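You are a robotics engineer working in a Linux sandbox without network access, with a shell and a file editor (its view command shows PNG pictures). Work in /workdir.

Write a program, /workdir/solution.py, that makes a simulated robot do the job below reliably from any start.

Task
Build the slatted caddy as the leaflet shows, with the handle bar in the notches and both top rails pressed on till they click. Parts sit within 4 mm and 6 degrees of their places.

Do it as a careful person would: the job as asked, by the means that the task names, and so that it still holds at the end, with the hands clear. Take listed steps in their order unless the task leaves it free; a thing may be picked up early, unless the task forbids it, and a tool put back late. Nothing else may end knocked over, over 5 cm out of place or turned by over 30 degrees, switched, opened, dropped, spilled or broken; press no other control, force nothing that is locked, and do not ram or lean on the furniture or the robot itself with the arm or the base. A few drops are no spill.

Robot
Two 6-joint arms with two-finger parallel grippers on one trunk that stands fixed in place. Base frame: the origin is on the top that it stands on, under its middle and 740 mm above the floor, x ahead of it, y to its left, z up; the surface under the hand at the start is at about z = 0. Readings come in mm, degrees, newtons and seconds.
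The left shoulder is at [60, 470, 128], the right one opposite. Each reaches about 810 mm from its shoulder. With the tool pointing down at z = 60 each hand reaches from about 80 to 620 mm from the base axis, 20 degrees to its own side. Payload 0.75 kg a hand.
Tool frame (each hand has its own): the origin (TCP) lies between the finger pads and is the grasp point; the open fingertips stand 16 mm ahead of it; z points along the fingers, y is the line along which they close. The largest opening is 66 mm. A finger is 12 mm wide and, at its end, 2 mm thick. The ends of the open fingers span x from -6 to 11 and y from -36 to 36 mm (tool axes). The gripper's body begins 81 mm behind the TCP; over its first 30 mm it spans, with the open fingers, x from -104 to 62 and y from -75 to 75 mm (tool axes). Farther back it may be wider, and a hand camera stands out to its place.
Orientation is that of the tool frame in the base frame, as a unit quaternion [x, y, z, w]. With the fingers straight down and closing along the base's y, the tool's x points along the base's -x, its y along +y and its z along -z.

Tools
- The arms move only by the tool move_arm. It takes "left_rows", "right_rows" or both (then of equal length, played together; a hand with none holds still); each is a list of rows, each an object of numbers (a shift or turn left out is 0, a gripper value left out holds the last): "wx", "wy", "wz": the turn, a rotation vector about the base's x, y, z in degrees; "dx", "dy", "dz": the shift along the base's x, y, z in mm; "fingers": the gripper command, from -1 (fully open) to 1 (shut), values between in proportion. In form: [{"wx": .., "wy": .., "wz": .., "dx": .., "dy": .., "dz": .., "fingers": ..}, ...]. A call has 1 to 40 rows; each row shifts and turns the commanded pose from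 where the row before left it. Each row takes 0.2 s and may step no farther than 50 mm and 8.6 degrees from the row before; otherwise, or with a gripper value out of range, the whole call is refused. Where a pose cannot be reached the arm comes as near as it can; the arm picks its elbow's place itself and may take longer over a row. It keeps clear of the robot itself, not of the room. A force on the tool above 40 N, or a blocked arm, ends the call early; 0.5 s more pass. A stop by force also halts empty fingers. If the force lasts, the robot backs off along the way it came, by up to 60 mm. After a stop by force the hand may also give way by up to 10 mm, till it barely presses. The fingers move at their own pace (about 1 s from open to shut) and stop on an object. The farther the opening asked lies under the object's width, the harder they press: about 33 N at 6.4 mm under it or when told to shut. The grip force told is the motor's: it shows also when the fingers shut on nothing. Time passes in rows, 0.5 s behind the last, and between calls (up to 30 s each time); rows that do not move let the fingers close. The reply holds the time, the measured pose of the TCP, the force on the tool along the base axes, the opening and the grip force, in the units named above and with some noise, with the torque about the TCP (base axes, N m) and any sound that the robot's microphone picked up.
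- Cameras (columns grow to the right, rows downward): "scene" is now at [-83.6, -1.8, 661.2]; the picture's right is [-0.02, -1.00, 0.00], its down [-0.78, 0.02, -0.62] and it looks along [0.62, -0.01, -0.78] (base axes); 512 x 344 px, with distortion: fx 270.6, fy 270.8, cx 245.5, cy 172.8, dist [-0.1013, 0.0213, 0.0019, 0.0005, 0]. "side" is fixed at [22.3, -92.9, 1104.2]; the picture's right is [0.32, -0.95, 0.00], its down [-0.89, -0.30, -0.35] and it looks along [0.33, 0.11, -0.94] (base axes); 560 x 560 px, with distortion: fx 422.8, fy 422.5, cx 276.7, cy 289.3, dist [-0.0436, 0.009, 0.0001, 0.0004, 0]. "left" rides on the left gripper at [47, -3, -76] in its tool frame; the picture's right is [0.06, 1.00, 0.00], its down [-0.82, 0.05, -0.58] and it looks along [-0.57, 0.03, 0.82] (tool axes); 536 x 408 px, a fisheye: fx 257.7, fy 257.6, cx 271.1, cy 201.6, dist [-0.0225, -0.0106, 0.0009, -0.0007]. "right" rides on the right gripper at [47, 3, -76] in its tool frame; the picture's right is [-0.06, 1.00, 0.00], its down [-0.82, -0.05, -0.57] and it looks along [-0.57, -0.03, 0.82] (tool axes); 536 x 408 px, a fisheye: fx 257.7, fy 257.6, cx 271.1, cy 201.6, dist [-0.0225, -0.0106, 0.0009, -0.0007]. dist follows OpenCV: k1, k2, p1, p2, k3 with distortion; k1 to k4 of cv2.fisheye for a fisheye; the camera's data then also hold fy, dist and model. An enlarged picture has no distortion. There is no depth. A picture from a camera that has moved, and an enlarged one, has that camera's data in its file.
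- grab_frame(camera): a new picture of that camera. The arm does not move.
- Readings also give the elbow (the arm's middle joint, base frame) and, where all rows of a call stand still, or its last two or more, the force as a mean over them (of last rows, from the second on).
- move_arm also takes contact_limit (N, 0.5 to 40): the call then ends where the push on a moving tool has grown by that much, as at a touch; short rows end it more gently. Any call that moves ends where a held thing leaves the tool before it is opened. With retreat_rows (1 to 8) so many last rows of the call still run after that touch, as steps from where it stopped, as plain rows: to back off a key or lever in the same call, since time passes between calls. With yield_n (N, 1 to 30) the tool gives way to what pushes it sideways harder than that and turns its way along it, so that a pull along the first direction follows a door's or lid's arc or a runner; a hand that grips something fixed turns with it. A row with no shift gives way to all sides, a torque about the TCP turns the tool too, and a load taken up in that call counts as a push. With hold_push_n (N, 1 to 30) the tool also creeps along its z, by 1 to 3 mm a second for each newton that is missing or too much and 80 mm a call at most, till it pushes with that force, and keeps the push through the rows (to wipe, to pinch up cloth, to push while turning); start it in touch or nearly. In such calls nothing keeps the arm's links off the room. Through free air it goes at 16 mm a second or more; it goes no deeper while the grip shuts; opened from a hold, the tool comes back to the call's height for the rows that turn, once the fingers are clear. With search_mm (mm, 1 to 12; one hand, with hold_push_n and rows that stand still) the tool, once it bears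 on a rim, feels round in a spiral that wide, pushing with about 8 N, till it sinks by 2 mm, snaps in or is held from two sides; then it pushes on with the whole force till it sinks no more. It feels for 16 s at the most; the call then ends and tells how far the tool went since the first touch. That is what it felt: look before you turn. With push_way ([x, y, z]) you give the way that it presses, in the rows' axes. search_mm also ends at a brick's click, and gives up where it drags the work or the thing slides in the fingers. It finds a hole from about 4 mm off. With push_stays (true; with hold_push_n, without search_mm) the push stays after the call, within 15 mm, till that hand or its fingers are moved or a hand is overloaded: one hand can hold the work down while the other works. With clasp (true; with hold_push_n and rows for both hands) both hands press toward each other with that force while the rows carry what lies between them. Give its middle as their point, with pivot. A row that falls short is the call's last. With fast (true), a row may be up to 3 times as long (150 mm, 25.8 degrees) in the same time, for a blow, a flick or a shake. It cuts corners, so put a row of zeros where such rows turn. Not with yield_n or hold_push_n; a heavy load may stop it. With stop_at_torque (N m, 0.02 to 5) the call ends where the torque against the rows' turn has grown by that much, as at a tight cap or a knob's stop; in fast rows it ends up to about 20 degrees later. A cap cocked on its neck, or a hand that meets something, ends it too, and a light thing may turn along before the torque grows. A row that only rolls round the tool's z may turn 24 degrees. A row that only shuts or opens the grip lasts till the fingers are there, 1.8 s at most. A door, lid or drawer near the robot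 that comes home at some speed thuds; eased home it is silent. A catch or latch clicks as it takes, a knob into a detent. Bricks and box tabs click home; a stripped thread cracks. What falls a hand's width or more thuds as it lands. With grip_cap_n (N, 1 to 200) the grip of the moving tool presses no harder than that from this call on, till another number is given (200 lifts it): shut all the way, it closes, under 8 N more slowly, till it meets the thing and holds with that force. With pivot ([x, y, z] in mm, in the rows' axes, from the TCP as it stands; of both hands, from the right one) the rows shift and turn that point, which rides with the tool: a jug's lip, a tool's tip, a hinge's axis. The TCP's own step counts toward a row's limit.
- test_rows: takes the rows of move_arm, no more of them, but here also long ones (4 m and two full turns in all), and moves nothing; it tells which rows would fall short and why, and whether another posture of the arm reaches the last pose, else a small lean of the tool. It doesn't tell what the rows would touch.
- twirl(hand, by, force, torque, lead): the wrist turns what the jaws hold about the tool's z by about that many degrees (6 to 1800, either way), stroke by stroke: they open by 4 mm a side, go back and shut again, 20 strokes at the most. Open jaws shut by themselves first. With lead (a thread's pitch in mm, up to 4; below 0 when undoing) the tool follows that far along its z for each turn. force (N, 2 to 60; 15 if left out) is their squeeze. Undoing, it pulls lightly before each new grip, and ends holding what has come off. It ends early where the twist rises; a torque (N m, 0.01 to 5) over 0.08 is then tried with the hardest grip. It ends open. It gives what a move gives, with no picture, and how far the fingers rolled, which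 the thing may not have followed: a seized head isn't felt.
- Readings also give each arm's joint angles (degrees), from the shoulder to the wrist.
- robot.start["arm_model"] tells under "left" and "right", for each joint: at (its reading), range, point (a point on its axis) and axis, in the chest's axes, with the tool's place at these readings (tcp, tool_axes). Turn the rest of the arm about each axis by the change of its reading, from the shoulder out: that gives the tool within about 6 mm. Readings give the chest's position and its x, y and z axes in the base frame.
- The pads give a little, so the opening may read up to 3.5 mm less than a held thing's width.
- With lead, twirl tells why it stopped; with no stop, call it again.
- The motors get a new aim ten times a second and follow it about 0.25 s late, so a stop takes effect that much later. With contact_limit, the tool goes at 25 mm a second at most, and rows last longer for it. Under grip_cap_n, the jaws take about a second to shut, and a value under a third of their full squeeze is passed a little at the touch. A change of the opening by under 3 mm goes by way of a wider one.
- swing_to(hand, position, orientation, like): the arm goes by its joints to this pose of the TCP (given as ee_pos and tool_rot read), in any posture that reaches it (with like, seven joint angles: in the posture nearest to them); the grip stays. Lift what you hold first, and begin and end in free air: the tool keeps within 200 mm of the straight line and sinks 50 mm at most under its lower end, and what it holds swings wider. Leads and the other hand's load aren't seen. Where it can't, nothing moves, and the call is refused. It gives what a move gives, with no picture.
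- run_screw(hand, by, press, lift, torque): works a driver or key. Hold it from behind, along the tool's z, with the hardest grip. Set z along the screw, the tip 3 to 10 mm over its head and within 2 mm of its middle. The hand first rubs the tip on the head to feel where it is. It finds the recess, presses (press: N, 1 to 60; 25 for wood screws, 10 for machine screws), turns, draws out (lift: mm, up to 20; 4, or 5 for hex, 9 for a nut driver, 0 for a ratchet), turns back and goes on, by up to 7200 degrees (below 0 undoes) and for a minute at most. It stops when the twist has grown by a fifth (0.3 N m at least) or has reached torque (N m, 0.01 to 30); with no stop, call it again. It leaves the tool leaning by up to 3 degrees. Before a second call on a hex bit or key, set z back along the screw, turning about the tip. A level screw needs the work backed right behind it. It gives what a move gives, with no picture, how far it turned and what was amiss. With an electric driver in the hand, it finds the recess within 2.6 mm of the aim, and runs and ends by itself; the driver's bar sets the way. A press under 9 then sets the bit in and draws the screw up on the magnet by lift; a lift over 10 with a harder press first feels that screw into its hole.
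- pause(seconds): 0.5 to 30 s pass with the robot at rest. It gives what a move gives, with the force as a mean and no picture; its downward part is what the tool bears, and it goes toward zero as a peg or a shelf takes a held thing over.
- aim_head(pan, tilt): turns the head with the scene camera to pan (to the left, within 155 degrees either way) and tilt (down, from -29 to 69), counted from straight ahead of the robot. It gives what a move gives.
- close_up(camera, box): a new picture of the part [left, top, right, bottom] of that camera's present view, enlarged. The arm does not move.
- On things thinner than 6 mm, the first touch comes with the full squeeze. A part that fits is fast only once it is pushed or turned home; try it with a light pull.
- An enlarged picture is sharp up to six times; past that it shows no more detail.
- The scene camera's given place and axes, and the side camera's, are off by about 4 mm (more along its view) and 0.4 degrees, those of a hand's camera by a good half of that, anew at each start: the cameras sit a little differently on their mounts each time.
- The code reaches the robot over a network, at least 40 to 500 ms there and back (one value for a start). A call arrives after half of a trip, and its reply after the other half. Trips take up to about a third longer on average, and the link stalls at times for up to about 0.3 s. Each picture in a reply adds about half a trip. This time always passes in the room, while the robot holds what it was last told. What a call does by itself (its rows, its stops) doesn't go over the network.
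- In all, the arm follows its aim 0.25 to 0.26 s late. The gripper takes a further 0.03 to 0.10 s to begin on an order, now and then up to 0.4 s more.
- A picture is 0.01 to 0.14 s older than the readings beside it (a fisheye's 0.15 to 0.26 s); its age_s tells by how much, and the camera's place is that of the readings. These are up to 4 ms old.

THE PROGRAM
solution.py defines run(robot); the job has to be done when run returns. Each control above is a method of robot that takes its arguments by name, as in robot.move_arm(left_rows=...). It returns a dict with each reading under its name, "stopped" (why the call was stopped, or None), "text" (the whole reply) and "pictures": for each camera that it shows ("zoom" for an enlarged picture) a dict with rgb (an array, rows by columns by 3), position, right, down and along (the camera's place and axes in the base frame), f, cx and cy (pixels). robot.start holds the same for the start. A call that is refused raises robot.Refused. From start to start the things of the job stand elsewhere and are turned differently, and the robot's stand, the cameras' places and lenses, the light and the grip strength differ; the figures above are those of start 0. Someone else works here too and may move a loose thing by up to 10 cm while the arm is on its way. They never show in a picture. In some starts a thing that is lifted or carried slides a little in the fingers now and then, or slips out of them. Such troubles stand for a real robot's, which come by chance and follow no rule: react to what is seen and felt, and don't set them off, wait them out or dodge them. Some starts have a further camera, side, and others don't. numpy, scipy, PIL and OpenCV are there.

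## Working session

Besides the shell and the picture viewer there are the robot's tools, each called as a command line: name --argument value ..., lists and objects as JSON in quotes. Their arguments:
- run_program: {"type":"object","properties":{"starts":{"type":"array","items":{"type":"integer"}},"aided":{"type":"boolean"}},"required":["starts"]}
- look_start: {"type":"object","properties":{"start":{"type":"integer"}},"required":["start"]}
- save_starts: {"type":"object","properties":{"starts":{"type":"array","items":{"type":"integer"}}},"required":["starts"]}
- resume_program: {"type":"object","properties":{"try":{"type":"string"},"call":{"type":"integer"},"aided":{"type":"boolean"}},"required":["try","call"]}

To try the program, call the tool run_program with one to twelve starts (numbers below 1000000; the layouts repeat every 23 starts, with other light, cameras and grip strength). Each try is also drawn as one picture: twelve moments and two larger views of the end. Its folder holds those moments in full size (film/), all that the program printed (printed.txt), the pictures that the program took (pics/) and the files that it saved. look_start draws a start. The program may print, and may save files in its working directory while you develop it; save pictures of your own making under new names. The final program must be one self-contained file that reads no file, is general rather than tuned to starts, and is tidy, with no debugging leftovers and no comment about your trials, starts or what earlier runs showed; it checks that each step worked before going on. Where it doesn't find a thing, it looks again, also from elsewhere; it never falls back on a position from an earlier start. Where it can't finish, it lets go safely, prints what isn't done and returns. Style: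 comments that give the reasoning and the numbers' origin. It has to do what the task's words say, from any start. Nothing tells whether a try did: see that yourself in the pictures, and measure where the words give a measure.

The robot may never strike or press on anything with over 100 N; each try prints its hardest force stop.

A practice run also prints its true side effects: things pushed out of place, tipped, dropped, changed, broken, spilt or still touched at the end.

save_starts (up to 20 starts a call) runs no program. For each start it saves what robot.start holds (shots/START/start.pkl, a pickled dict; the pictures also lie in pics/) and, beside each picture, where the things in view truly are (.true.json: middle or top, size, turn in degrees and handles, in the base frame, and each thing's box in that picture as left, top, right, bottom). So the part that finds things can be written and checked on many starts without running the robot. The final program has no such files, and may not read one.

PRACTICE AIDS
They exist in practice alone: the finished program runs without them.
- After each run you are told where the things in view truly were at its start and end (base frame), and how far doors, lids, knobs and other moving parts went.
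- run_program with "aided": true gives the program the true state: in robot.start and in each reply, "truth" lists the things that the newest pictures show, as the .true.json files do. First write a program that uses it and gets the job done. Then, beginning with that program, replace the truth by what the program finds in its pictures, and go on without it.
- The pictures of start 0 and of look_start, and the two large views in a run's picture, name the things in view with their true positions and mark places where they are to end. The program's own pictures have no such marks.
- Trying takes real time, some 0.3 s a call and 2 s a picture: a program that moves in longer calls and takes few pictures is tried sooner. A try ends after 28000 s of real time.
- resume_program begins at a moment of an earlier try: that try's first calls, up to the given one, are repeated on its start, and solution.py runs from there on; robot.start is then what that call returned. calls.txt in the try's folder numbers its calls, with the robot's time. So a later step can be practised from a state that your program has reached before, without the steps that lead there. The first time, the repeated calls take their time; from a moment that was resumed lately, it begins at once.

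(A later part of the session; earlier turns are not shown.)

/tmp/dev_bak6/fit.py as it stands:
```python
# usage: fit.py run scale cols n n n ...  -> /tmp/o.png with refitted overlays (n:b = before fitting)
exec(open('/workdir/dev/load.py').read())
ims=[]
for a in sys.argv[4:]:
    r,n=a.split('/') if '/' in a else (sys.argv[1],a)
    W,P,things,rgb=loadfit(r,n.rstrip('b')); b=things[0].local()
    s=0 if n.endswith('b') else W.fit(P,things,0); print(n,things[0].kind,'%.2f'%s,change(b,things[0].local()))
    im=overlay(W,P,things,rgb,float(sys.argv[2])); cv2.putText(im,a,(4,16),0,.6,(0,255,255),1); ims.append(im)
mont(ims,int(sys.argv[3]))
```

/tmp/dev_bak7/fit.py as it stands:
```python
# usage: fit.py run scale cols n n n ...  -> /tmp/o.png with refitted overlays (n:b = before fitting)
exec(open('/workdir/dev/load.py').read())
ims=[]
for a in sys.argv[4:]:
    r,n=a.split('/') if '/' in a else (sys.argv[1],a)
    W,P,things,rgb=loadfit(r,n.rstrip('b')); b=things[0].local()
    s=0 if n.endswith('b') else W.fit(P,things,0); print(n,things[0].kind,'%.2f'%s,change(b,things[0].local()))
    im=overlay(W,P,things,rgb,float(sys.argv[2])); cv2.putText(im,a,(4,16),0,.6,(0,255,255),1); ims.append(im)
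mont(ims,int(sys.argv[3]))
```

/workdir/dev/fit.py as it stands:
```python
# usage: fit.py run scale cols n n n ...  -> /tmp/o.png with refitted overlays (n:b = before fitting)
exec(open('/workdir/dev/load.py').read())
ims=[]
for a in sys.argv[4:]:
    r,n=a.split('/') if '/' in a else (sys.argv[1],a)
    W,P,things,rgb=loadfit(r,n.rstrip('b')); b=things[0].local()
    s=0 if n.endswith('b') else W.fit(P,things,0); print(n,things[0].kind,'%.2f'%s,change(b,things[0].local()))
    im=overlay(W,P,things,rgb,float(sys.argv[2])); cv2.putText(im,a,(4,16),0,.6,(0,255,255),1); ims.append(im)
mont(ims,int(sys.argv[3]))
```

run_program --starts '[237,238,239,240,242,243,245,246,247,249,250,252]'

```text
start 237: the program ran to its end; ended at 833 s after 424 calls; force stops 0; side effects: none; picture: runs/029_start237/film.png
truly, at the start (base frame, mm): caddy base middle [277.0, -65.0, 59.0], turned -173.0 degrees; long side slat middle [124.0, 191.0, 31.0], turned -72.0 degrees; plain end slat middle [378.0, -270.0, 31.0], turned -90.0 degrees; long side slat middle [174.0, 207.0, 31.0], turned -72.0 degrees; plain end slat middle [326.0, -270.0, 31.0], turned -90.0 degrees; long side slat middle [223.0, 224.0, 31.0], turned -72.0 degrees; notched end slat middle [274.0, -270.0, 31.0], turned -90.0 degrees; long side slat middle [272.0, 240.0, 31.0], turned -72.0 degrees; notched end slat middle [222.0, -270.0, 31.0], turned -90.0 degrees; handle bar middle [406.0, 311.0, 9.0], turned 61.0 degrees; top rail middle [47.0, -239.0, 8.0], turned -82.0 degrees; top rail middle [312.0, -396.0, 8.0], turned 89.0 degrees; leaflet middle [551.0, -55.0, 133.0], turned -97.0 degrees; slat holder middle [300.0, -270.0, 10.0], turned -90.0 degrees; slat holder middle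 [198.0, 216.0, 10.0], turned -72.0 degrees
truly, at the end (base frame, mm): caddy base middle [227.0, -28.0, 59.0], turned 127.0 degrees; long side slat middle [277.0, 9.0, 39.0], turned -53.0 degrees; plain end slat middle [167.0, 53.0, 39.0], turned 37.0 degrees; long side slat middle [177.0, -65.0, 39.0], turned -53.0 degrees; plain end slat middle [286.0, -108.0, 39.0], turned 37.0 degrees; long side slat middle [277.0, 8.0, 84.0], turned -53.0 degrees; notched end slat middle [286.0, -109.0, 84.0], turned 37.0 degrees; long side slat middle [178.0, -66.0, 84.0], turned 127.0 degrees; notched end slat middle [167.0, 53.0, 84.0], turned 37.0 degrees; handle bar middle [227.0, -29.0, 97.0], turned 127.0 degrees; top rail middle [288.0, -110.0, 114.0], turned -53.0 degrees; top rail middle [165.0, 55.0, 114.0], turned -53.0 degrees; slat holder middle [299.0, -270.0, 10.0], turned -90.0 degrees; slat holder middle [199.0, 216.0, 10.0], turned -72.0 degrees
Setback: the top rail is not where it was.
The caddy is built.
real 802s cpu 81s

start 238: the program ran to its end; ended at 881 s after 483 calls; force stops 0; side effects: none; picture: runs/029_start238/film.png
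truly, at the start (base frame, mm): caddy base middle [213.0, -52.0, 59.0], turned -24.0 degrees; long side slat middle [208.0, 185.0, 31.0], turned -69.0 degrees; plain end slat middle [299.0, -261.0, 31.0], turned -82.0 degrees; long side slat middle [257.0, 203.0, 31.0], turned -69.0 degrees; plain end slat middle [247.0, -268.0, 31.0], turned -82.0 degrees; long side slat middle [305.0, 221.0, 31.0], turned -69.0 degrees; notched end slat middle [196.0, -275.0, 31.0], turned -82.0 degrees; long side slat middle [354.0, 240.0, 31.0], turned -69.0 degrees; notched end slat middle [144.0, -281.0, 31.0], turned -82.0 degrees; handle bar middle [473.0, 349.0, 9.0], turned 94.0 degrees; top rail middle [353.0, -368.0, 8.0], turned -86.0 degrees; top rail middle [339.0, -469.0, 8.0], turned -80.0 degrees; slat holder middle [281.0, 212.0, 10.0], turned -69.0 degrees; leaflet middle [544.0, -49.0, 133.0], turned -91.0 degrees; slat holder middle [222.0, -271.0, 10.0], turned -82.0 degrees
truly, at the end (base frame, mm): caddy base middle [214.0, -6.0, 59.0], turned -30.0 degrees; long side slat middle [244.0, 48.0, 39.0], turned -31.0 degrees; plain end slat middle [127.0, 44.0, 39.0], turned 60.0 degrees; long side slat middle [183.0, -61.0, 39.0], turned -30.0 degrees; plain end slat middle [300.0, -57.0, 39.0], turned -121.0 degrees; long side slat middle [245.0, 47.0, 84.0], turned -31.0 degrees; notched end slat middle [128.0, 46.0, 84.0], turned -121.0 degrees; long side slat middle [182.0, -59.0, 84.0], turned 149.0 degrees; notched end slat middle [300.0, -58.0, 84.0], turned 60.0 degrees; handle bar middle [214.0, -7.0, 97.0], turned 149.0 degrees; top rail middle [125.0, 46.0, 114.0], turned 150.0 degrees; top rail middle [302.0, -58.0, 114.0], turned -30.0 degrees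; slat holder middle [221.0, -271.0, 10.0], turned -82.0 degrees; slat holder middle [281.0, 212.0, 10.0], turned -69.0 degrees
Setback: the notched slat has slipped out of the fingers.
Setback: the base is not where it was.
The caddy is built.
real 899s cpu 104s

start 239: the program ran to its end; ended at 891 s after 489 calls; force stops 0; side effects: none; picture: runs/029_start239/film.png
truly, at the start (base frame, mm): caddy base middle [248.0, -36.0, 59.0], turned 173.0 degrees; long side slat middle [151.0, 159.0, 31.0], turned -53.0 degrees; plain end slat middle [359.0, -230.0, 31.0], turned -82.0 degrees; long side slat middle [192.0, 191.0, 31.0], turned -53.0 degrees; plain end slat middle [307.0, -237.0, 31.0], turned -82.0 degrees; long side slat middle [234.0, 222.0, 31.0], turned -53.0 degrees; notched end slat middle [256.0, -244.0, 31.0], turned -82.0 degrees; long side slat middle [275.0, 253.0, 31.0], turned -53.0 degrees; notched end slat middle [204.0, -251.0, 31.0], turned -82.0 degrees; handle bar middle [477.0, 315.0, 9.0], turned -24.0 degrees; top rail middle [381.0, -372.0, 8.0], turned -89.0 degrees; top rail middle [234.0, -500.0, 8.0], turned -23.0 degrees; leaflet middle [539.0, -72.0, 133.0], turned -86.0 degrees; slat holder middle [213.0, 206.0, 10.0], turned -53.0 degrees; slat holder middle [281.0, -241.0, 10.0], turned -82.0 degrees
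truly, at the end (base frame, mm): caddy base middle [155.0, -29.0, 59.0], turned -108.0 degrees; long side slat middle [96.0, -8.0, 39.0], turned 72.0 degrees; plain end slat middle [124.0, -123.0, 39.0], turned -18.0 degrees; long side slat middle [214.0, -46.0, 39.0], turned 72.0 degrees; plain end slat middle [186.0, 67.0, 39.0], turned -18.0 degrees; long side slat middle [96.0, -10.0, 84.0], turned 72.0 degrees; notched end slat middle [125.0, -124.0, 84.0], turned -18.0 degrees; long side slat middle [214.0, -47.0, 95.0], turned 72.0 degrees; notched end slat middle [186.0, 67.0, 84.0], turned 162.0 degrees; handle bar middle [156.0, -27.0, 97.0], turned 72.0 degrees; top rail middle [370.0, -355.0, 8.0], turned -122.0 degrees; top rail middle [186.0, 69.0, 114.0], turned 73.0 degrees; slat holder middle [282.0, -241.0, 10.0], turned -83.0 degrees
Setback: the right arm was held up (stopped in row 12 (right hand): the held thing left the tool; the commanded pose is now the measured one).
Setback: the right arm was held up (None).
Setback: can't see the base.
Setback: the right arm was held up (None).
Setback: can't see the base.
Setback: can't see the base.
Setback: can't see the base.
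Setback: can't see the base.
Setback: can't see the base.
Not done. Not in place: long slat, top rail
real 953s cpu 149s

start 240: the program ran to its end; ended at 767 s after 411 calls; force stops 0; side effects: none; picture: runs/029_start240/film.png
truly, at the start (base frame, mm): caddy base middle [187.0, -56.0, 59.0], turned 106.0 degrees; long side slat middle [123.0, 305.0, 31.0], turned -124.0 degrees; plain end slat middle [278.0, -270.0, 31.0], turned -90.0 degrees; long side slat middle [166.0, 276.0, 31.0], turned -124.0 degrees; plain end slat middle [226.0, -270.0, 31.0], turned -90.0 degrees; long side slat middle [209.0, 247.0, 31.0], turned -124.0 degrees; notched end slat middle [174.0, -270.0, 31.0], turned -90.0 degrees; long side slat middle [252.0, 218.0, 31.0], turned -124.0 degrees; notched end slat middle [122.0, -270.0, 31.0], turned -90.0 degrees; handle bar middle [352.0, 205.0, 9.0], turned -89.0 degrees; top rail middle [276.0, -365.0, 8.0], turned -88.0 degrees; top rail middle [355.0, -504.0, 8.0], turned -163.0 degrees; leaflet middle [519.0, -85.0, 133.0], turned -90.0 degrees; slat holder middle [187.0, 261.0, 10.0], turned -124.0 degrees; slat holder middle [200.0, -270.0, 10.0], turned -90.0 degrees
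truly, at the end (base frame, mm): caddy base middle [187.0, -55.0, 59.0], turned 106.0 degrees; long side slat middle [247.0, -39.0, 39.0], turned 105.0 degrees; plain end slat middle [160.0, 42.0, 39.0], turned -165.0 degrees; long side slat middle [127.0, -72.0, 39.0], turned 105.0 degrees; plain end slat middle [214.0, -151.0, 39.0], turned -165.0 degrees; long side slat middle [247.0, -40.0, 84.0], turned 105.0 degrees; notched end slat middle [213.0, -152.0, 84.0], turned -165.0 degrees; long side slat middle [128.0, -73.0, 84.0], turned -75.0 degrees; notched end slat middle [161.0, 42.0, 84.0], turned 15.0 degrees; handle bar middle [187.0, -57.0, 97.0], turned -75.0 degrees; top rail middle [215.0, -154.0, 114.0], turned 106.0 degrees; top rail middle [160.0, 44.0, 114.0], turned -74.0 degrees; slat holder middle [200.0, -270.0, 10.0], turned -90.0 degrees; slat holder middle [187.0, 262.0, 10.0], turned -124.0 degrees
The caddy is built.
real 775s cpu 81s

start 242: the program ran to its end; ended at 942 s after 505 calls; force stops 0; side effects: none; picture: runs/029_start242/film.png
truly, at the start (base frame, mm): caddy base middle [295.0, -19.0, 59.0], turned 78.0 degrees; long side slat middle [219.0, 226.0, 31.0], turned -83.0 degrees; plain end slat middle [368.0, -276.0, 31.0], turned -90.0 degrees; long side slat middle [270.0, 232.0, 31.0], turned -83.0 degrees; plain end slat middle [316.0, -276.0, 31.0], turned -90.0 degrees; long side slat middle [322.0, 238.0, 31.0], turned -83.0 degrees; notched end slat middle [264.0, -275.0, 31.0], turned -90.0 degrees; long side slat middle [374.0, 244.0, 31.0], turned -83.0 degrees; notched end slat middle [212.0, -275.0, 31.0], turned -90.0 degrees; handle bar middle [528.0, 323.0, 9.0], turned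 -165.0 degrees; top rail middle [251.0, -402.0, 8.0], turned -84.0 degrees; top rail middle [232.0, -540.0, 8.0], turned -121.0 degrees; slat holder middle [296.0, 235.0, 10.0], turned -83.0 degrees; leaflet middle [573.0, -28.0, 133.0], turned -88.0 degrees; slat holder middle [290.0, -276.0, 10.0], turned -90.0 degrees
truly, at the end (base frame, mm): caddy base middle [209.0, -31.0, 59.0], turned 122.0 degrees; long side slat middle [263.0, 1.0, 39.0], turned -58.0 degrees; plain end slat middle [157.0, 55.0, 39.0], turned 32.0 degrees; long side slat middle [156.0, -65.0, 39.0], turned -58.0 degrees; plain end slat middle [261.0, -117.0, 39.0], turned -148.0 degrees; long side slat middle [262.0, 0.0, 84.0], turned -58.0 degrees; notched end slat middle [157.0, 54.0, 84.0], turned 32.0 degrees; long side slat middle [156.0, -64.0, 84.0], turned -58.0 degrees; notched end slat middle [262.0, -117.0, 84.0], turned -149.0 degrees; handle bar middle [209.0, -32.0, 97.0], turned 121.0 degrees; top rail middle [155.0, 56.0, 114.0], turned 121.0 degrees; top rail middle [263.0, -119.0, 114.0], turned 122.0 degrees; slat holder middle [290.0, -276.0, 10.0], turned -90.0 degrees; slat holder middle [296.0, 235.0, 10.0], turned -83.0 degrees
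Setback: the base is not where it was.
Setback: the top rail is not in its place.
The caddy is built.
real 921s cpu 96s

start 243: the program ran to its end; ended at 946 s after 393 calls; force stops 0; side effects: none; picture: runs/029_start243/film.png
truly, at the start (base frame, mm): caddy base middle [215.0, 0.0, 59.0], turned -49.0 degrees; long side slat middle [160.0, 309.0, 31.0], turned -114.0 degrees; plain end slat middle [309.0, -224.0, 31.0], turned -88.0 degrees; long side slat middle [207.0, 288.0, 31.0], turned -114.0 degrees; plain end slat middle [257.0, -225.0, 31.0], turned -88.0 degrees; long side slat middle [255.0, 267.0, 31.0], turned -114.0 degrees; notched end slat middle [205.0, -227.0, 31.0], turned -88.0 degrees; long side slat middle [303.0, 246.0, 31.0], turned -114.0 degrees; notched end slat middle [153.0, -229.0, 31.0], turned -88.0 degrees; handle bar middle [498.0, 380.0, 9.0], turned 71.0 degrees; top rail middle [450.0, -323.0, 8.0], turned 7.0 degrees; top rail middle [300.0, -414.0, 8.0], turned -64.0 degrees; leaflet middle [541.0, -1.0, 133.0], turned -97.0 degrees; slat holder middle [231.0, 278.0, 10.0], turned -114.0 degrees; slat holder middle [231.0, -226.0, 10.0], turned -88.0 degrees
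truly, at the end (base frame, mm): caddy base middle [216.0, 3.0, 59.0], turned -49.0 degrees; long side slat middle [263.0, 44.0, 39.0], turned 131.0 degrees; plain end slat middle [150.0, 78.0, 39.0], turned 42.0 degrees; long side slat middle [170.0, -39.0, 39.0], turned 131.0 degrees; plain end slat middle [282.0, -72.0, 39.0], turned -139.0 degrees; long side slat middle [264.0, 43.0, 84.0], turned -49.0 degrees; notched end slat middle [150.0, 79.0, 84.0], turned 41.0 degrees; long side slat middle [170.0, -39.0, 84.0], turned -49.0 degrees; notched end slat middle [282.0, -73.0, 84.0], turned -139.0 degrees; handle bar middle [215.0, 3.0, 97.0], turned 131.0 degrees; top rail middle [149.0, 81.0, 114.0], turned 131.0 degrees; top rail middle [284.0, -74.0, 114.0], turned 131.0 degrees; slat holder middle [231.0, 278.0, 10.0], turned -114.0 degrees; slat holder middle [231.0, -226.0, 10.0], turned -88.0 degrees
The caddy is built.
real 831s cpu 72s

start 245: the program ran to its end; ended at 864 s after 387 calls; force stops 0; side effects: none; picture: runs/029_start245/film.png
truly, at the start (base frame, mm): caddy base middle [196.0, 30.0, 59.0], turned 12.0 degrees; long side slat middle [171.0, 246.0, 31.0], turned -77.0 degrees; plain end slat middle [416.0, -193.0, 31.0], turned -90.0 degrees; long side slat middle [222.0, 257.0, 31.0], turned -77.0 degrees; plain end slat middle [364.0, -193.0, 31.0], turned -90.0 degrees; long side slat middle [273.0, 269.0, 31.0], turned -77.0 degrees; notched end slat middle [312.0, -193.0, 31.0], turned -90.0 degrees; long side slat middle [324.0, 281.0, 31.0], turned -77.0 degrees; notched end slat middle [260.0, -194.0, 31.0], turned -90.0 degrees; handle bar middle [487.0, 318.0, 9.0], turned -67.0 degrees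; top rail middle [385.0, -332.0, 8.0], turned -79.0 degrees; top rail middle [343.0, -450.0, 8.0], turned 57.0 degrees; slat holder middle [338.0, -193.0, 10.0], turned -90.0 degrees; leaflet middle [567.0, -22.0, 133.0], turned -90.0 degrees; slat holder middle [247.0, 263.0, 10.0], turned -77.0 degrees
truly, at the end (base frame, mm): caddy base middle [221.0, 10.0, 59.0], turned -33.0 degrees; long side slat middle [255.0, 62.0, 39.0], turned 147.0 degrees; plain end slat middle [137.0, 64.0, 39.0], turned 58.0 degrees; long side slat middle [188.0, -43.0, 39.0], turned 147.0 degrees; plain end slat middle [305.0, -45.0, 39.0], turned -122.0 degrees; long side slat middle [253.0, 62.0, 84.0], turned -33.0 degrees; notched end slat middle [137.0, 63.0, 84.0], turned -123.0 degrees; long side slat middle [188.0, -44.0, 84.0], turned -33.0 degrees; notched end slat middle [305.0, -45.0, 84.0], turned -123.0 degrees; handle bar middle [221.0, 9.0, 97.0], turned -33.0 degrees; top rail middle [134.0, 65.0, 114.0], turned 148.0 degrees; top rail middle [308.0, -46.0, 114.0], turned 148.0 degrees; slat holder middle [247.0, 263.0, 10.0], turned -77.0 degrees
The caddy is built.
real 795s cpu 80s

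start 246: the program ran to its end; ended at 777 s after 391 calls; force stops 0; side effects: none; picture: runs/029_start246/film.png
truly, at the start (base frame, mm): caddy base middle [213.0, -37.0, 59.0], turned 9.0 degrees; long side slat middle [174.0, 211.0, 31.0], turned -106.0 degrees; plain end slat middle [378.0, -263.0, 31.0], turned -80.0 degrees; long side slat middle [224.0, 196.0, 31.0], turned -106.0 degrees; plain end slat middle [326.0, -272.0, 31.0], turned -80.0 degrees; long side slat middle [274.0, 181.0, 31.0], turned -106.0 degrees; notched end slat middle [275.0, -282.0, 31.0], turned -80.0 degrees; long side slat middle [324.0, 167.0, 31.0], turned -106.0 degrees; notched end slat middle [224.0, -291.0, 31.0], turned -80.0 degrees; handle bar middle [435.0, -60.0, 9.0], turned 98.0 degrees; top rail middle [485.0, -391.0, 8.0], turned 175.0 degrees; top rail middle [345.0, -471.0, 8.0], turned 124.0 degrees; slat holder middle [249.0, 189.0, 10.0], turned -106.0 degrees; slat holder middle [301.0, -277.0, 10.0], turned -80.0 degrees; leaflet middle [621.0, 37.0, 133.0], turned -93.0 degrees
truly, at the end (base frame, mm): caddy base middle [211.0, -44.0, 59.0], turned -59.0 degrees; long side slat middle [264.0, -12.0, 39.0], turned 121.0 degrees; plain end slat middle [160.0, 42.0, 39.0], turned 32.0 degrees; long side slat middle [159.0, -77.0, 39.0], turned -59.0 degrees; plain end slat middle [263.0, -129.0, 39.0], turned 31.0 degrees; long side slat middle [264.0, -13.0, 84.0], turned -59.0 degrees; notched end slat middle [159.0, 42.0, 84.0], turned 31.0 degrees; long side slat middle [157.0, -75.0, 84.0], turned -59.0 degrees; notched end slat middle [263.0, -129.0, 84.0], turned 31.0 degrees; handle bar middle [211.0, -43.0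, 97.0], turned -59.0 degrees; top rail middle [158.0, 44.0, 114.0], turned -59.0 degrees; top rail middle [264.0, -132.0, 114.0], turned 122.0 degrees; slat holder middle [301.0, -277.0, 10.0], turned -80.0 degrees
The caddy is built.
real 767s cpu 81s

start 247: the program ran to its end; ended at 756 s after 323 calls; force stops 0; side effects: none; picture: runs/029_start247/film.png
truly, at the start (base frame, mm): caddy base middle [237.0, -35.0, 59.0], turned -42.0 degrees; long side slat middle [144.0, 210.0, 31.0], turned -75.0 degrees; plain end slat middle [376.0, -263.0, 31.0], turned -90.0 degrees; long side slat middle [195.0, 224.0, 31.0], turned -75.0 degrees; plain end slat middle [324.0, -263.0, 31.0], turned -90.0 degrees; long side slat middle [245.0, 237.0, 31.0], turned -75.0 degrees; notched end slat middle [272.0, -263.0, 31.0], turned -90.0 degrees; long side slat middle [295.0, 250.0, 31.0], turned -75.0 degrees; notched end slat middle [220.0, -262.0, 31.0], turned -90.0 degrees; handle bar middle [485.0, 268.0, 9.0], turned 16.0 degrees; top rail middle [422.0, -74.0, 8.0], turned -1.0 degrees; top rail middle [370.0, -401.0, 8.0], turned 101.0 degrees; slat holder middle [220.0, 230.0, 10.0], turned -75.0 degrees; slat holder middle [298.0, -263.0, 10.0], turned -90.0 degrees; leaflet middle [606.0, -36.0, 133.0], turned -85.0 degrees
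truly, at the end (base frame, mm): caddy base middle [238.0, -35.0, 59.0], turned -42.0 degrees; long side slat middle [280.0, 10.0, 39.0], turned -42.0 degrees; plain end slat middle [120.0, -173.0, 23.0], turned -102.0 degrees; long side slat middle [198.0, -82.0, 39.0], turned -42.0 degrees; plain end slat middle [313.0, -102.0, 39.0], turned -132.0 degrees; long side slat middle [245.0, 237.0, 31.0], turned -75.0 degrees; notched end slat middle [271.0, -263.0, 31.0], turned -90.0 degrees; long side slat middle [296.0, 250.0, 31.0], turned -75.0 degrees; notched end slat middle [219.0, -262.0, 31.0], turned -91.0 degrees; handle bar middle [485.0, 268.0, 9.0], turned 16.0 degrees; top rail middle [422.0, -74.0, 8.0], turned -1.0 degrees; top rail middle [370.0, -401.0, 8.0], turned 101.0 degrees; slat holder middle [297.0, -263.0, 10.0], turned -91.0 degrees; slat holder middle [220.0, 230.0, 10.0], turned -75.0 degrees
Setback: the left arm was held up (stopped in row 8 (left hand): the held thing left the tool; the commanded pose is now the measured one).
Setback: the base is not where it was.
Setback: the base is not where it was.
Setback: the base is not where it was.
Setback: the base is not where it was.
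Setback: the base is not where it was.
Setback: the base is not where it was.
Setback: the base is not where it was.
Setback: the base is not where it was.
Setback: the base is not where it was.
Not done. Not in place: end slat, long slat, long slat, notched slat, notched slat, handle bar, top rail, top rail
real 760s cpu 112s

start 249: the program ran to its end; ended at 752 s after 398 calls; force stops 0; side effects: none; picture: runs/029_start249/film.png
truly, at the start (base frame, mm): caddy base middle [263.0, -34.0, 59.0], turned -99.0 degrees; long side slat middle [162.0, 252.0, 31.0], turned -95.0 degrees; plain end slat middle [314.0, -279.0, 31.0], turned -100.0 degrees; long side slat middle [214.0, 247.0, 31.0], turned -95.0 degrees; plain end slat middle [262.0, -270.0, 31.0], turned -100.0 degrees; long side slat middle [265.0, 242.0, 31.0], turned -95.0 degrees; notched end slat middle [211.0, -261.0, 31.0], turned -100.0 degrees; long side slat middle [317.0, 237.0, 31.0], turned -95.0 degrees; notched end slat middle [160.0, -251.0, 31.0], turned -100.0 degrees; handle bar middle [456.0, 225.0, 9.0], turned -122.0 degrees; top rail middle [327.0, -400.0, 8.0], turned -75.0 degrees; top rail middle [256.0, -505.0, 8.0], turned 100.0 degrees; slat holder middle [239.0, 245.0, 10.0], turned -95.0 degrees; leaflet middle [567.0, -121.0, 133.0], turned -93.0 degrees; slat holder middle [237.0, -265.0, 10.0], turned -100.0 degrees
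truly, at the end (base frame, mm): caddy base middle [201.0, -43.0, 59.0], turned -62.0 degrees; long side slat middle [257.0, -15.0, 39.0], turned 118.0 degrees; plain end slat middle [155.0, 46.0, 39.0], turned 28.0 degrees; long side slat middle [147.0, -72.0, 39.0], turned 118.0 degrees; plain end slat middle [249.0, -131.0, 39.0], turned -152.0 degrees; long side slat middle [256.0, -15.0, 84.0], turned -62.0 degrees; notched end slat middle [247.0, -132.0, 84.0], turned -152.0 degrees; long side slat middle [147.0, -73.0, 84.0], turned -62.0 degrees; notched end slat middle [154.0, 46.0, 84.0], turned -152.0 degrees; handle bar middle [200.0, -43.0, 97.0], turned -62.0 degrees; top rail middle [153.0, 48.0, 114.0], turned 118.0 degrees; top rail middle [249.0, -134.0, 114.0], turned -62.0 degrees; slat holder middle [237.0, -265.0, 10.0], turned -100.0 degrees; slat holder middle [239.0, 245.0, 10.0], turned -95.0 degrees
The caddy is built.
real 736s cpu 78s

start 250: the program ran to its end; ended at 864 s after 437 calls; force stops 0; side effects: none; picture: runs/029_start250/film.png
truly, at the start (base frame, mm): caddy base middle [202.0, 8.0, 59.0], turned -79.0 degrees; long side slat middle [205.0, 262.0, 31.0], turned -85.0 degrees; plain end slat middle [391.0, -261.0, 31.0], turned -68.0 degrees; long side slat middle [257.0, 266.0, 31.0], turned -85.0 degrees; plain end slat middle [343.0, -281.0, 31.0], turned -68.0 degrees; long side slat middle [309.0, 271.0, 31.0], turned -85.0 degrees; notched end slat middle [295.0, -300.0, 31.0], turned -68.0 degrees; long side slat middle [361.0, 275.0, 31.0], turned -85.0 degrees; notched end slat middle [247.0, -320.0, 31.0], turned -68.0 degrees; handle bar middle [539.0, 295.0, 9.0], turned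 85.0 degrees; top rail middle [274.0, -546.0, 8.0], turned -83.0 degrees; top rail middle [221.0, -431.0, 8.0], turned -96.0 degrees; slat holder middle [283.0, 268.0, 10.0], turned -85.0 degrees; slat holder middle [319.0, -291.0, 10.0], turned -68.0 degrees; leaflet middle [595.0, -125.0, 133.0], turned -84.0 degrees
truly, at the end (base frame, mm): caddy base middle [199.0, -46.0, 59.0], turned -64.0 degrees; long side slat middle [255.0, -21.0, 39.0], turned 115.0 degrees; plain end slat middle [156.0, 45.0, 39.0], turned 26.0 degrees; long side slat middle [143.0, -73.0, 39.0], turned 116.0 degrees; plain end slat middle [242.0, -137.0, 39.0], turned -154.0 degrees; long side slat middle [255.0, -20.0, 84.0], turned -65.0 degrees; notched end slat middle [157.0, 45.0, 84.0], turned -154.0 degrees; long side slat middle [143.0, -74.0, 84.0], turned -64.0 degrees; notched end slat middle [244.0, -136.0, 84.0], turned -154.0 degrees; handle bar middle [200.0, -45.0, 97.0], turned 116.0 degrees; top rail middle [155.0, 47.0, 114.0], turned 116.0 degrees; top rail middle [244.0, -139.0, 114.0], turned 116.0 degrees; slat holder middle [319.0, -291.0, 10.0], turned -68.0 degrees; slat holder middle [283.0, 268.0, 10.0], turned -85.0 degrees
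The caddy is built.
real 830s cpu 85s

start 252: the program ran to its end; ended at 836 s after 443 calls; force stops 0; side effects: none; picture: runs/029_start252/film.png
truly, at the start (base frame, mm): caddy base middle [255.0, -113.0, 59.0], turned 9.0 degrees; long side slat middle [204.0, 137.0, 31.0], turned -94.0 degrees; plain end slat middle [299.0, -285.0, 31.0], turned -84.0 degrees; long side slat middle [255.0, 133.0, 31.0], turned -94.0 degrees; plain end slat middle [247.0, -290.0, 31.0], turned -84.0 degrees; long side slat middle [307.0, 129.0, 31.0], turned -94.0 degrees; notched end slat middle [195.0, -295.0, 31.0], turned -84.0 degrees; long side slat middle [359.0, 125.0, 31.0], turned -94.0 degrees; notched end slat middle [143.0, -300.0, 31.0], turned -84.0 degrees; handle bar middle [490.0, 180.0, 9.0], turned -86.0 degrees; top rail middle [457.0, -415.0, 8.0], turned 96.0 degrees; top rail middle [239.0, -432.0, 8.0], turned -104.0 degrees; slat holder middle [281.0, 131.0, 10.0], turned -94.0 degrees; slat holder middle [221.0, -292.0, 10.0], turned -84.0 degrees; leaflet middle [602.0, -159.0, 133.0], turned -91.0 degrees
truly, at the end (base frame, mm): caddy base middle [231.0, -50.0, 59.0], turned -7.0 degrees; long side slat middle [239.0, 12.0, 39.0], turned -7.0 degrees; plain end slat middle [330.0, -61.0, 39.0], turned -96.0 degrees; long side slat middle [223.0, -111.0, 39.0], turned 173.0 degrees; plain end slat middle [132.0, -37.0, 39.0], turned -96.0 degrees; long side slat middle [239.0, 12.0, 84.0], turned -7.0 degrees; notched end slat middle [131.0, -38.0, 84.0], turned 83.0 degrees; long side slat middle [224.0, -111.0, 84.0], turned 173.0 degrees; notched end slat middle [331.0, -62.0, 84.0], turned 83.0 degrees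; handle bar middle [231.0, -51.0, 97.0], turned -7.0 degrees; top rail middle [333.0, -62.0, 114.0], turned 174.0 degrees; top rail middle [129.0, -38.0, 114.0], turned 174.0 degrees; slat holder middle [221.0, -292.0, 10.0], turned -84.0 degrees
The caddy is built.
real 843s cpu 93s
```

```bash
cd /workdir
for r in 239 247; do echo "== $r"; grep -E "RECOVER|TROUBLE|NUDGE|PASS|SWUNG|fallen|slide |TEXT" runs/029_start$r/dbg.txt | cut -c1-210 | head -34; done
```

```text
== 239
[13 10s] slide [-48.    0.    0.    0.    0.  -22.5] left [100. -62.  75.] 8
[102 163s] PASS long slat right [  0.6   0.   -0.8 -60.    0.1  12.8] [  0.   1.  -0.  31. -12.   0.] [363.1   5.9 185.7]
[118 199s] PASS long slat left [ -0.    1.    0.   30.9 -13.5  -0. ] [  0.    0.   -1.  -35.    0.   12.5] [367.9  -0.3 190.8]
[384 678s] TEXT move_arm ['heard: snap']
[405 711s] TEXT move_arm ['stopped in row 12 (right hand): the held thing left the tool; the commanded pose is now the measured one']
[405 711s] TROUBLE the right arm was held up (stopped in row 12 (right hand): the held thing left the tool; the commanded pose is now the measured one)
[426 750s] TEXT move_arm ["stopped in row 4 (right hand): the force on the tool changed by as much as was asked; the commanded pose now lies on the row's line, as far along as the tool got"]
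[429 753s] SWUNG [6.5 8.8 7.9 8.1 8.4 8.1 7.7 8.3]
[431 759s] TROUBLE the right arm was held up (None)
[445 785s] TROUBLE can't see the base
[447 797s] TEXT move_arm ["stopped in row 13 (right hand): the force on the tool changed by as much as was asked; the commanded pose now lies on the row's line, as far along as the tool got"]
[450 809s] TROUBLE the right arm was held up (None)
[457 826s] TROUBLE can't see the base
[465 843s] TROUBLE can't see the base
[473 859s] TROUBLE can't see the base
[481 875s] TROUBLE can't see the base
[489 891s] TROUBLE can't see the base
== 247
[23 52s] TEXT move_arm ['stopped in row 8 (left hand): the held thing left the tool; the commanded pose is now the measured one']
[23 52s] TROUBLE the left arm was held up (stopped in row 8 (left hand): the held thing left the tool; the commanded pose is now the measured one)
[36 65s] fallen ([127.0, 225.0, 32.0], [-0.1, -0.9, 0.5], 8353, 0) ([128.0, 229.0, 26.0], [-0.0, 0.9, -0.5], 8294, 0) ([133.0, 225.0, 37.0], [0.0, 0.0, 1.0], 8109, 0)
[39 84s] fallen ([135.0, 227.0, 30.0], [0.0, -0.0, 1.0], 6870, 0) ([132.0, 238.0, 30.0], [0.0, 0.0, -1.0], 5823, 0) ([151.0, 232.0, 17.0], [0.0, 1.0, 0.1], 5332, 0)
[39 84s] RECOVER found long slat [134.6 227.1  31.4] [ 0. -0.  1.] 1.0
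[143 297s] TROUBLE the base is not where it was
[159 334s] TROUBLE the base is not where it was
[175 369s] TROUBLE the base is not where it was
[182 402s] TEXT move_arm ["stopped in row 37 (right hand): the force on the tool changed by as much as was asked; the commanded pose now lies on the row's line, as far along as the tool got"]
[193 415s] fallen ([120.0, -175.0, 23.0], [0.0, 0.0, 1.0], 6779, 0) ([116.0, -174.0, 33.0], [0.2, -0.0, -1.0], 5866, 0) ([119.0, -175.0, 29.0], [-0.2, 0.6, -0.8], 5689, 0)
[196 431s] fallen ([121.0, -175.0, 23.0], [0.0, 0.0, 1.0], 5996, 0) ([134.0, -179.0, 7.0], [0.0, 1.0, -0.1], 2193, 0) ([59.0, -387.0, 33.0], [-0.1, 0.9, 0.5], 1434, 0)
[196 431s] RECOVER found end slat [ 120.4 -174.4   23. ] [0. 0. 1.] 0.9999999999999998
[213 472s] TROUBLE the base is not where it was
[229 508s] TROUBLE the base is not where it was
[245 543s] TROUBLE the base is not where it was
[252 576s] TEXT move_arm ["stopped in row 38 (right hand): the force on the tool changed by as much as was asked; the commanded pose now lies on the row's line, as far along as the tool got"]
[263 589s] fallen ([119.0, -176.0, 23.0], [0.0, 0.0, 1.0], 6794, 0) ([119.0, -176.0, 29.0], [-0.2, -0.6, 0.8], 5693, 0) ([115.0, -175.0, 36.0], [0.3, 0.0, 1.0], 5643, 0)
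[266 604s] fallen ([120.0, -176.0, 23.0], [0.0, 0.0, 1.0], 5996, 0) ([133.0, -179.0, 7.0], [-0.0, 1.0, -0.1], 2206, 0) ([63.0, -388.0, 30.0], [0.0, -0.9, -0.5], 1435, 0)
[266 604s] RECOVER found end slat [ 119.7 -175.6   22.5] [0. 0. 1.] 1.0
[280 638s] TROUBLE the base is not where it was
[296 674s] TROUBLE the base is not where it was
[312 710s] TROUBLE the base is not where it was
[319 743s] TEXT move_arm ["stopped in row 36 (right hand): the force on the tool changed by as much as was asked; the commanded pose now lies on the row's line, as far along as the tool got"]
```

View /workdir/runs/029_start239/film.png

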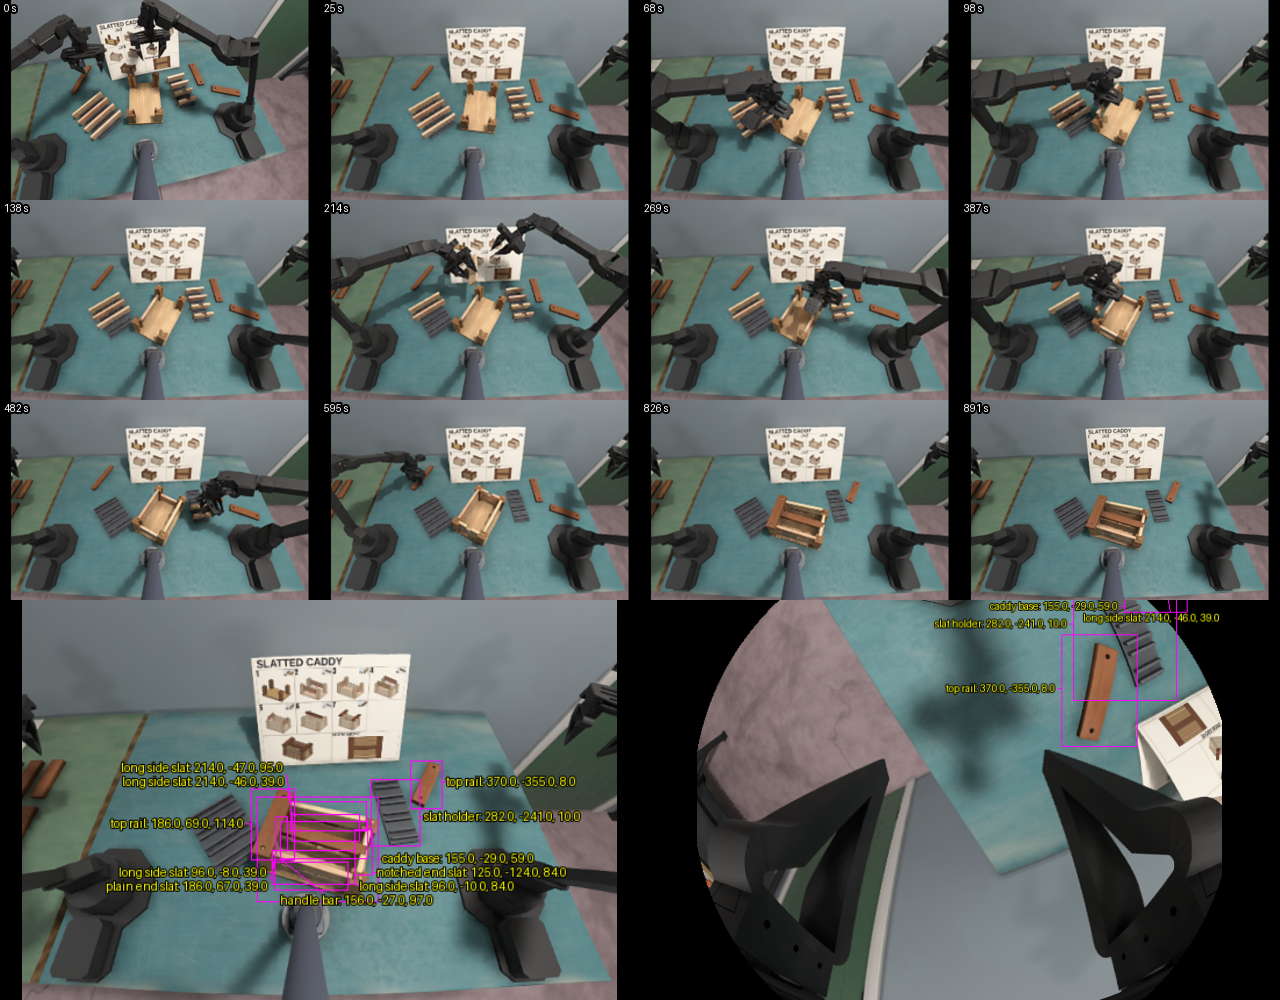

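```bash
cd /workdir && awk -F'[][ ]' '$2>=405 && $2<=445' runs/029_start239/dbg.txt | cut -c1-200 | grep -v -E "checkpoint" | head -64
```

```text
[405 711s] TEXT move_arm ['stopped in row 12 (right hand): the held thing left the tool; the commanded pose is now the measured one']
[405 711s] TROUBLE the right arm was held up (stopped in row 12 (right hand): the held thing left the tool; the commanded pose is now the measured one)
[413 728s]    fit234 scene basex11 0.95 d=0.0/0.0
[413 728s]    fit235 scene long slatx1 0.71 d=0.1/0.0
[413 728s]    fit236 scene long slatx1 0.99 d=4.6/3.0
[413 728s] SEATED long slat [ 0.1  1.2 -4.8  3.5 -0.2 -0. ] 0.9948962829971395
[413 728s]    fit237 scene long slatx1 1.00 d=0.0/0.0
[413 728s] SEATED long slat [-0.9 -0.4 -0.8 -0.6  0.   0.1] 0.9999999999999998
[413 728s]    fit238 scene long slatx1 0.00 d=0.0/0.0
[413 728s] SEATED long slat [ 0.3 -0.1 -1.   0.1  0.1 -0.1] nan
[413 728s]    fit239 scene long slatx1 0.00 d=0.0/0.0
[413 728s] SEATED long slat [ 0.2 -0.3 -0.7 -0.2  0.1 -0.1] nan
[413 728s]    fit240 scene notched slatx1 1.00 d=0.1/0.0
[413 728s] SEATED notched slat [ 0.9  0.2 -0.5 -0.3  0.2  0.1] 1.0
[413 728s]    fit241 scene notched slatx1 0.99 d=0.2/0.1
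[413 728s] SEATED notched slat [-0.7 -0.3 -1.   0.8  0.6 -0. ] 0.9925476164786682
[413 728s]    fit242 scene end slatx1 0.00 d=0.0/0.0
[413 728s] SEATED end slat [ 0.1  0.3 -0.5  0.4 -0.   0.1] nan
[413 728s]    fit243 scene end slatx1 0.00 d=0.0/0.0
[413 728s] SEATED end slat [ 0.3 -0.4 -0.4  0.5  0.  -0. ] nan
[413 728s]    fit244 scene top railx1 0.98 d=0.2/0.1
[413 728s] SEATED top rail [ 0.2 -0.3  0.4 -0.   0.3  0.2] 0.9802053519907167
[413 728s]    fit245 scene handle barx1 0.97 d=0.0/0.1
[413 728s] SEATED handle bar [-0.4  0.6 -1.3 -0.7  0.2 -0.4] 0.9690960061806616
[414 728s]    fit246 scene top railx1 1.00 d=0.0/0.0
[415 728s]    fit247 scene top railx1 1.00 d=0.0/0.0
[415 728s]    fit248 scene top railx1 1.00 d=2.6/2.2
[415 728s] survey [('leaflet', [450.0, -72.0, -0.0], 3), ('base', [201.0, -34.0, 0.0], 150), ('long holder', [215.0, 207.0, -0.0], 127), ('end holder', [279.0, -241.0, -0.0], -83), ('top rail', [367.0
[417 728s] PLAN pick long slat right [35.   0.  12.5] [ 0. -0. -1.] [-0. -0. -1.]
[420 740s]    fit249 right basex11 0.99 d=0.8/0.2
[422 742s]    fit250 right basex11 0.98 d=0.5/0.1
[424 747s] grip miss [-1.1 -0.2 -1.  -0.   0.1  0.5] [0.  0.1 1.3]
[425 748s] opening 10.9 [1.1 1.5 1.2]
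[426 750s] TEXT move_arm ["stopped in row 4 (right hand): the force on the tool changed by as much as was asked; the commanded pose now lies on the row's line, as far along as the tool got"]
[426 750s] down [-0.8  1.5  6.8 -0.  -0.   0.5] [-0.4 -0.8 -1.1] stopped in row 4 (right hand): the force on the tool changed by as much as was asked; the commanded pose now lies on the row's line, as
[428 753s]    fit251 right long slatx1 0.59 d=0.0/0.0
[428 753s]    fit252 right long slatx1 0.68 d=4.5/2.2
[429 753s]    fit253 right long slatx1 0.68 d=4.5/2.2
[429 753s]    fit254 scene long slatx1 0.62 d=0.6/0.1
[429 753s]    fit255 right long slatx1 0.83 d=2.3/3.9
[429 753s]    fit256 scene long slatx1 0.94 d=1.4/0.4
[429 753s]    fit257 right long slatx1 0.62 d=11.5/6.7
[429 753s]    fit258 scene long slatx1 0.95 d=1.3/0.2
[429 753s]    fit259 right long slatx1 0.63 d=4.5/0.7
[429 753s]    fit260 scene long slatx1 1.00 d=0.6/0.0
[429 753s]    fit261 right long slatx1 0.78 d=15.4/12.6
[429 753s]    fit262 scene long slatx1 0.89 d=0.8/0.1
[429 753s]    fit263 right long slatx1 0.65 d=7.8/0.7
[429 753s]    fit264 scene long slatx1 0.96 d=0.9/0.2
[429 753s]    fit265 right long slatx1 0.68 d=13.2/4.7
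[429 753s]    fit266 scene long slatx1 0.87 d=0.3/0.1
[429 753s]    fit267 right long slatx1 0.73 d=22.6/16.7
[429 753s]    fit268 scene long slatx1 0.94 d=0.9/0.3
[429 753s] SWUNG [6.5 8.8 7.9 8.1 8.4 8.1 7.7 8.3]
[429 753s]    fit269 right long slatx1 0.83 d=2.3/3.9
[429 753s]    fit270 scene long slatx1 0.94 d=1.4/0.4
[429 753s] in hand [ 2.   0.  10.2  0.1 11.5  0.5] 11.9
[430 753s] PLAN put long slat right [ 0.  62.  83.5] [ 85.6  16.4  94.6 -13.2  72.6 118.6]
[431 759s] TROUBLE the right arm was held up (None)
[436 769s]    fit271 scene basex10 0.01 d=0.0/0.0
[437 769s]    fit272 scene top railx1 1.00 d=0.1/0.0
[438 769s]    fit273 scene basex10 0.40 d=0.0/0.0
[438 769s]    fit274 scene basex10 0.31 d=0.0/0.0
[438 769s]    fit275 scene basex10 0.33 d=0.0/0.0
```

```bash
cd /workdir && awk -F'[][ ]' '$2>=126 && $2<=160' runs/029_start247/dbg.txt | cut -c1-170 | grep -v -E "checkpoint|SEATED|scene .* slatx1" | head -50
```

```text
[129 272s]    fit94 right basex3 0.99 d=1.1/0.2
[129 272s]    fit95 scene basex3 0.98 d=0.2/0.1
[129 272s]    fit96 right end slatx1 1.00 d=1.0/0.1
[130 272s] PLAN pick end slat right [ 0.   0.  12.5] [ 0.1 -0.  -1. ] [ 0.  -0.1 -1. ]
[133 278s]    fit98 right notched slatx3 1.00 d=0.5/0.2
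[135 281s]    fit99 right notched slatx3 1.00 d=0.7/0.1
[136 284s] grip miss [-0.1 -0.7 -1.   0.1  0.1 -0. ] [0.  0.4 0.6]
[137 285s] opening 11.1 [-0.5  0.4  1. ]
[139 288s]    fit100 right end slatx1 1.00 d=0.4/0.6
[139 288s] in hand [-0.5 -0.   0.7 -0.  -0.6  0.1] 11.1
[140 288s] PLAN put end slat right [100.    0.   38.5] [  78.7   30.9   78.6   -2.8   66.9 -146.2]
[143 297s]    fit101 right basex4 0.31 d=0.0/0.0
[143 297s] TROUBLE the base is not where it was
[149 316s]    fit102 scene basex4 0.99 d=0.0/0.0
[150 316s]    fit106 scene long slatx2 1.00 d=0.4/0.1
[151 316s]    fit109 scene notched slatx2 1.00 d=0.9/0.2
[152 316s]    fit112 scene top railx1 1.00 d=0.1/0.0
[153 316s]    fit113 scene top railx1 1.00 d=0.1/0.0
[154 316s]    fit114 scene handle barx1 1.00 d=0.2/0.0
[154 316s] survey [('leaflet', [500.0, -48.0, -0.0], 6), ('base', [237.0, -38.0, 1.0], 139), ('long holder', [216.0, 227.0, -1.0], 105), ('end holder', [301.0, -266.0, -1
[155 316s] PLAN put end slat right [100.    0.   38.5] [  78.7   31.    78.6   -2.8   67.  -146.2]
[159 334s]    fit115 right basex4 0.31 d=0.0/0.0
[159 334s] TROUBLE the base is not where it was
```

```bash
cd /workdir && for r in 238 242; do echo "== $r"; grep -B7 -E "TROUBLE" runs/029_start$r/dbg.txt | cut -c1-170; done; python dev/fit.py 029_start247 1.0 2 101b 101 
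```

```text
== 238
[320 578s] SEATED notched slat [-0.7  0.3 -0.6 -0.3  0.2 -0. ] 0.9990587655957628
[320 578s] checkpoint
[322 578s] PLAN pick notched slat right [-22.    0.   12.5] [ 0.  0. -1.] [ 0.  0. -1.]
[325 588s]    fit203 right notched slatx1 1.00 d=1.0/0.1
[327 590s]    fit204 right notched slatx1 1.00 d=0.2/0.1
[329 594s] grip miss [ 0.5 -0.1 -1.5  0.1  0.1 -0.4] [0.3 0.4 0.9]
[330 596s] opening 11.1 [0.2 0.7 2.7]
[331 599s] TROUBLE the notched slat has slipped out of the fingers
--
[412 754s] grip miss [ 0.4 -0.5 -0.4  0.2 -0.  -0.2] [0.8 0.3 0.7]
[413 756s] opening 38.9 [0.5 0.4 1.9]
[415 758s]    fit259 right top railx1 1.00 d=0.3/0.2
[415 758s] in hand [-1.  -0.1  0.1  0.  -0.1  0.1] 38.9
[415 758s] checkpoint
[415 758s] PLAN put top rail right [-103.     0.   113.5] [59.6 25.7 73.8 -1.3 82.   2.3]
[418 764s]    fit260 right basex10 0.69 d=0.0/0.0
[418 764s] TROUBLE the base is not where it was
== 242
[10 10s]    fit18 scene handle barx1 1.00 d=0.0/0.0
[10 10s]    fit19 scene handle barx1 1.00 d=13.4/2.6
[10 10s] survey [('leaflet', [480.0, -36.0, 0.0], 3), ('base', [302.0, -17.0, 0.0], 78), ('long holder', [304.0, 237.0, -0.0], 97), ('end holder', [298.0, -274.0, -0.0], 
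[10 10s] checkpoint
[13 10s] slide [-96. -24.   0.   0.   0.  45.] left [100.  62.  75.] 8
[15 31s]    fit20 left basex1 0.98 d=19.2/1.2
[18 36s]    fit21 left basex1 0.14 d=0.0/0.0
[18 36s] TROUBLE the base is not where it was
--
[463 864s] pressed [-3.1 -0.7 -5.9 -2.1  2.7  0.2] [ -2.9 -11.4  32.9]
[464 867s] TEXT move_arm ['heard: pop']
[468 871s]    fit293 right basex11 0.95 d=0.7/0.1
[468 871s]    fit294 scene basex11 0.99 d=0.9/0.0
[468 871s]    fit295 right top railx1 1.00 d=1.7/0.2
[468 871s]    fit296 scene top railx1 0.97 d=0.2/0.1
[468 871s] SEATED top rail [-0.1  0.3  1.5  0.1 -0.2  0.2] 0.9831774968098743
[468 871s] TROUBLE the top rail is not in its place
101b base 0.00 [0. 0. 0. 0. 0. 0.]
101 base 0.31 [-0.72 -0.44  0.   -0.    0.    0.  ]
```

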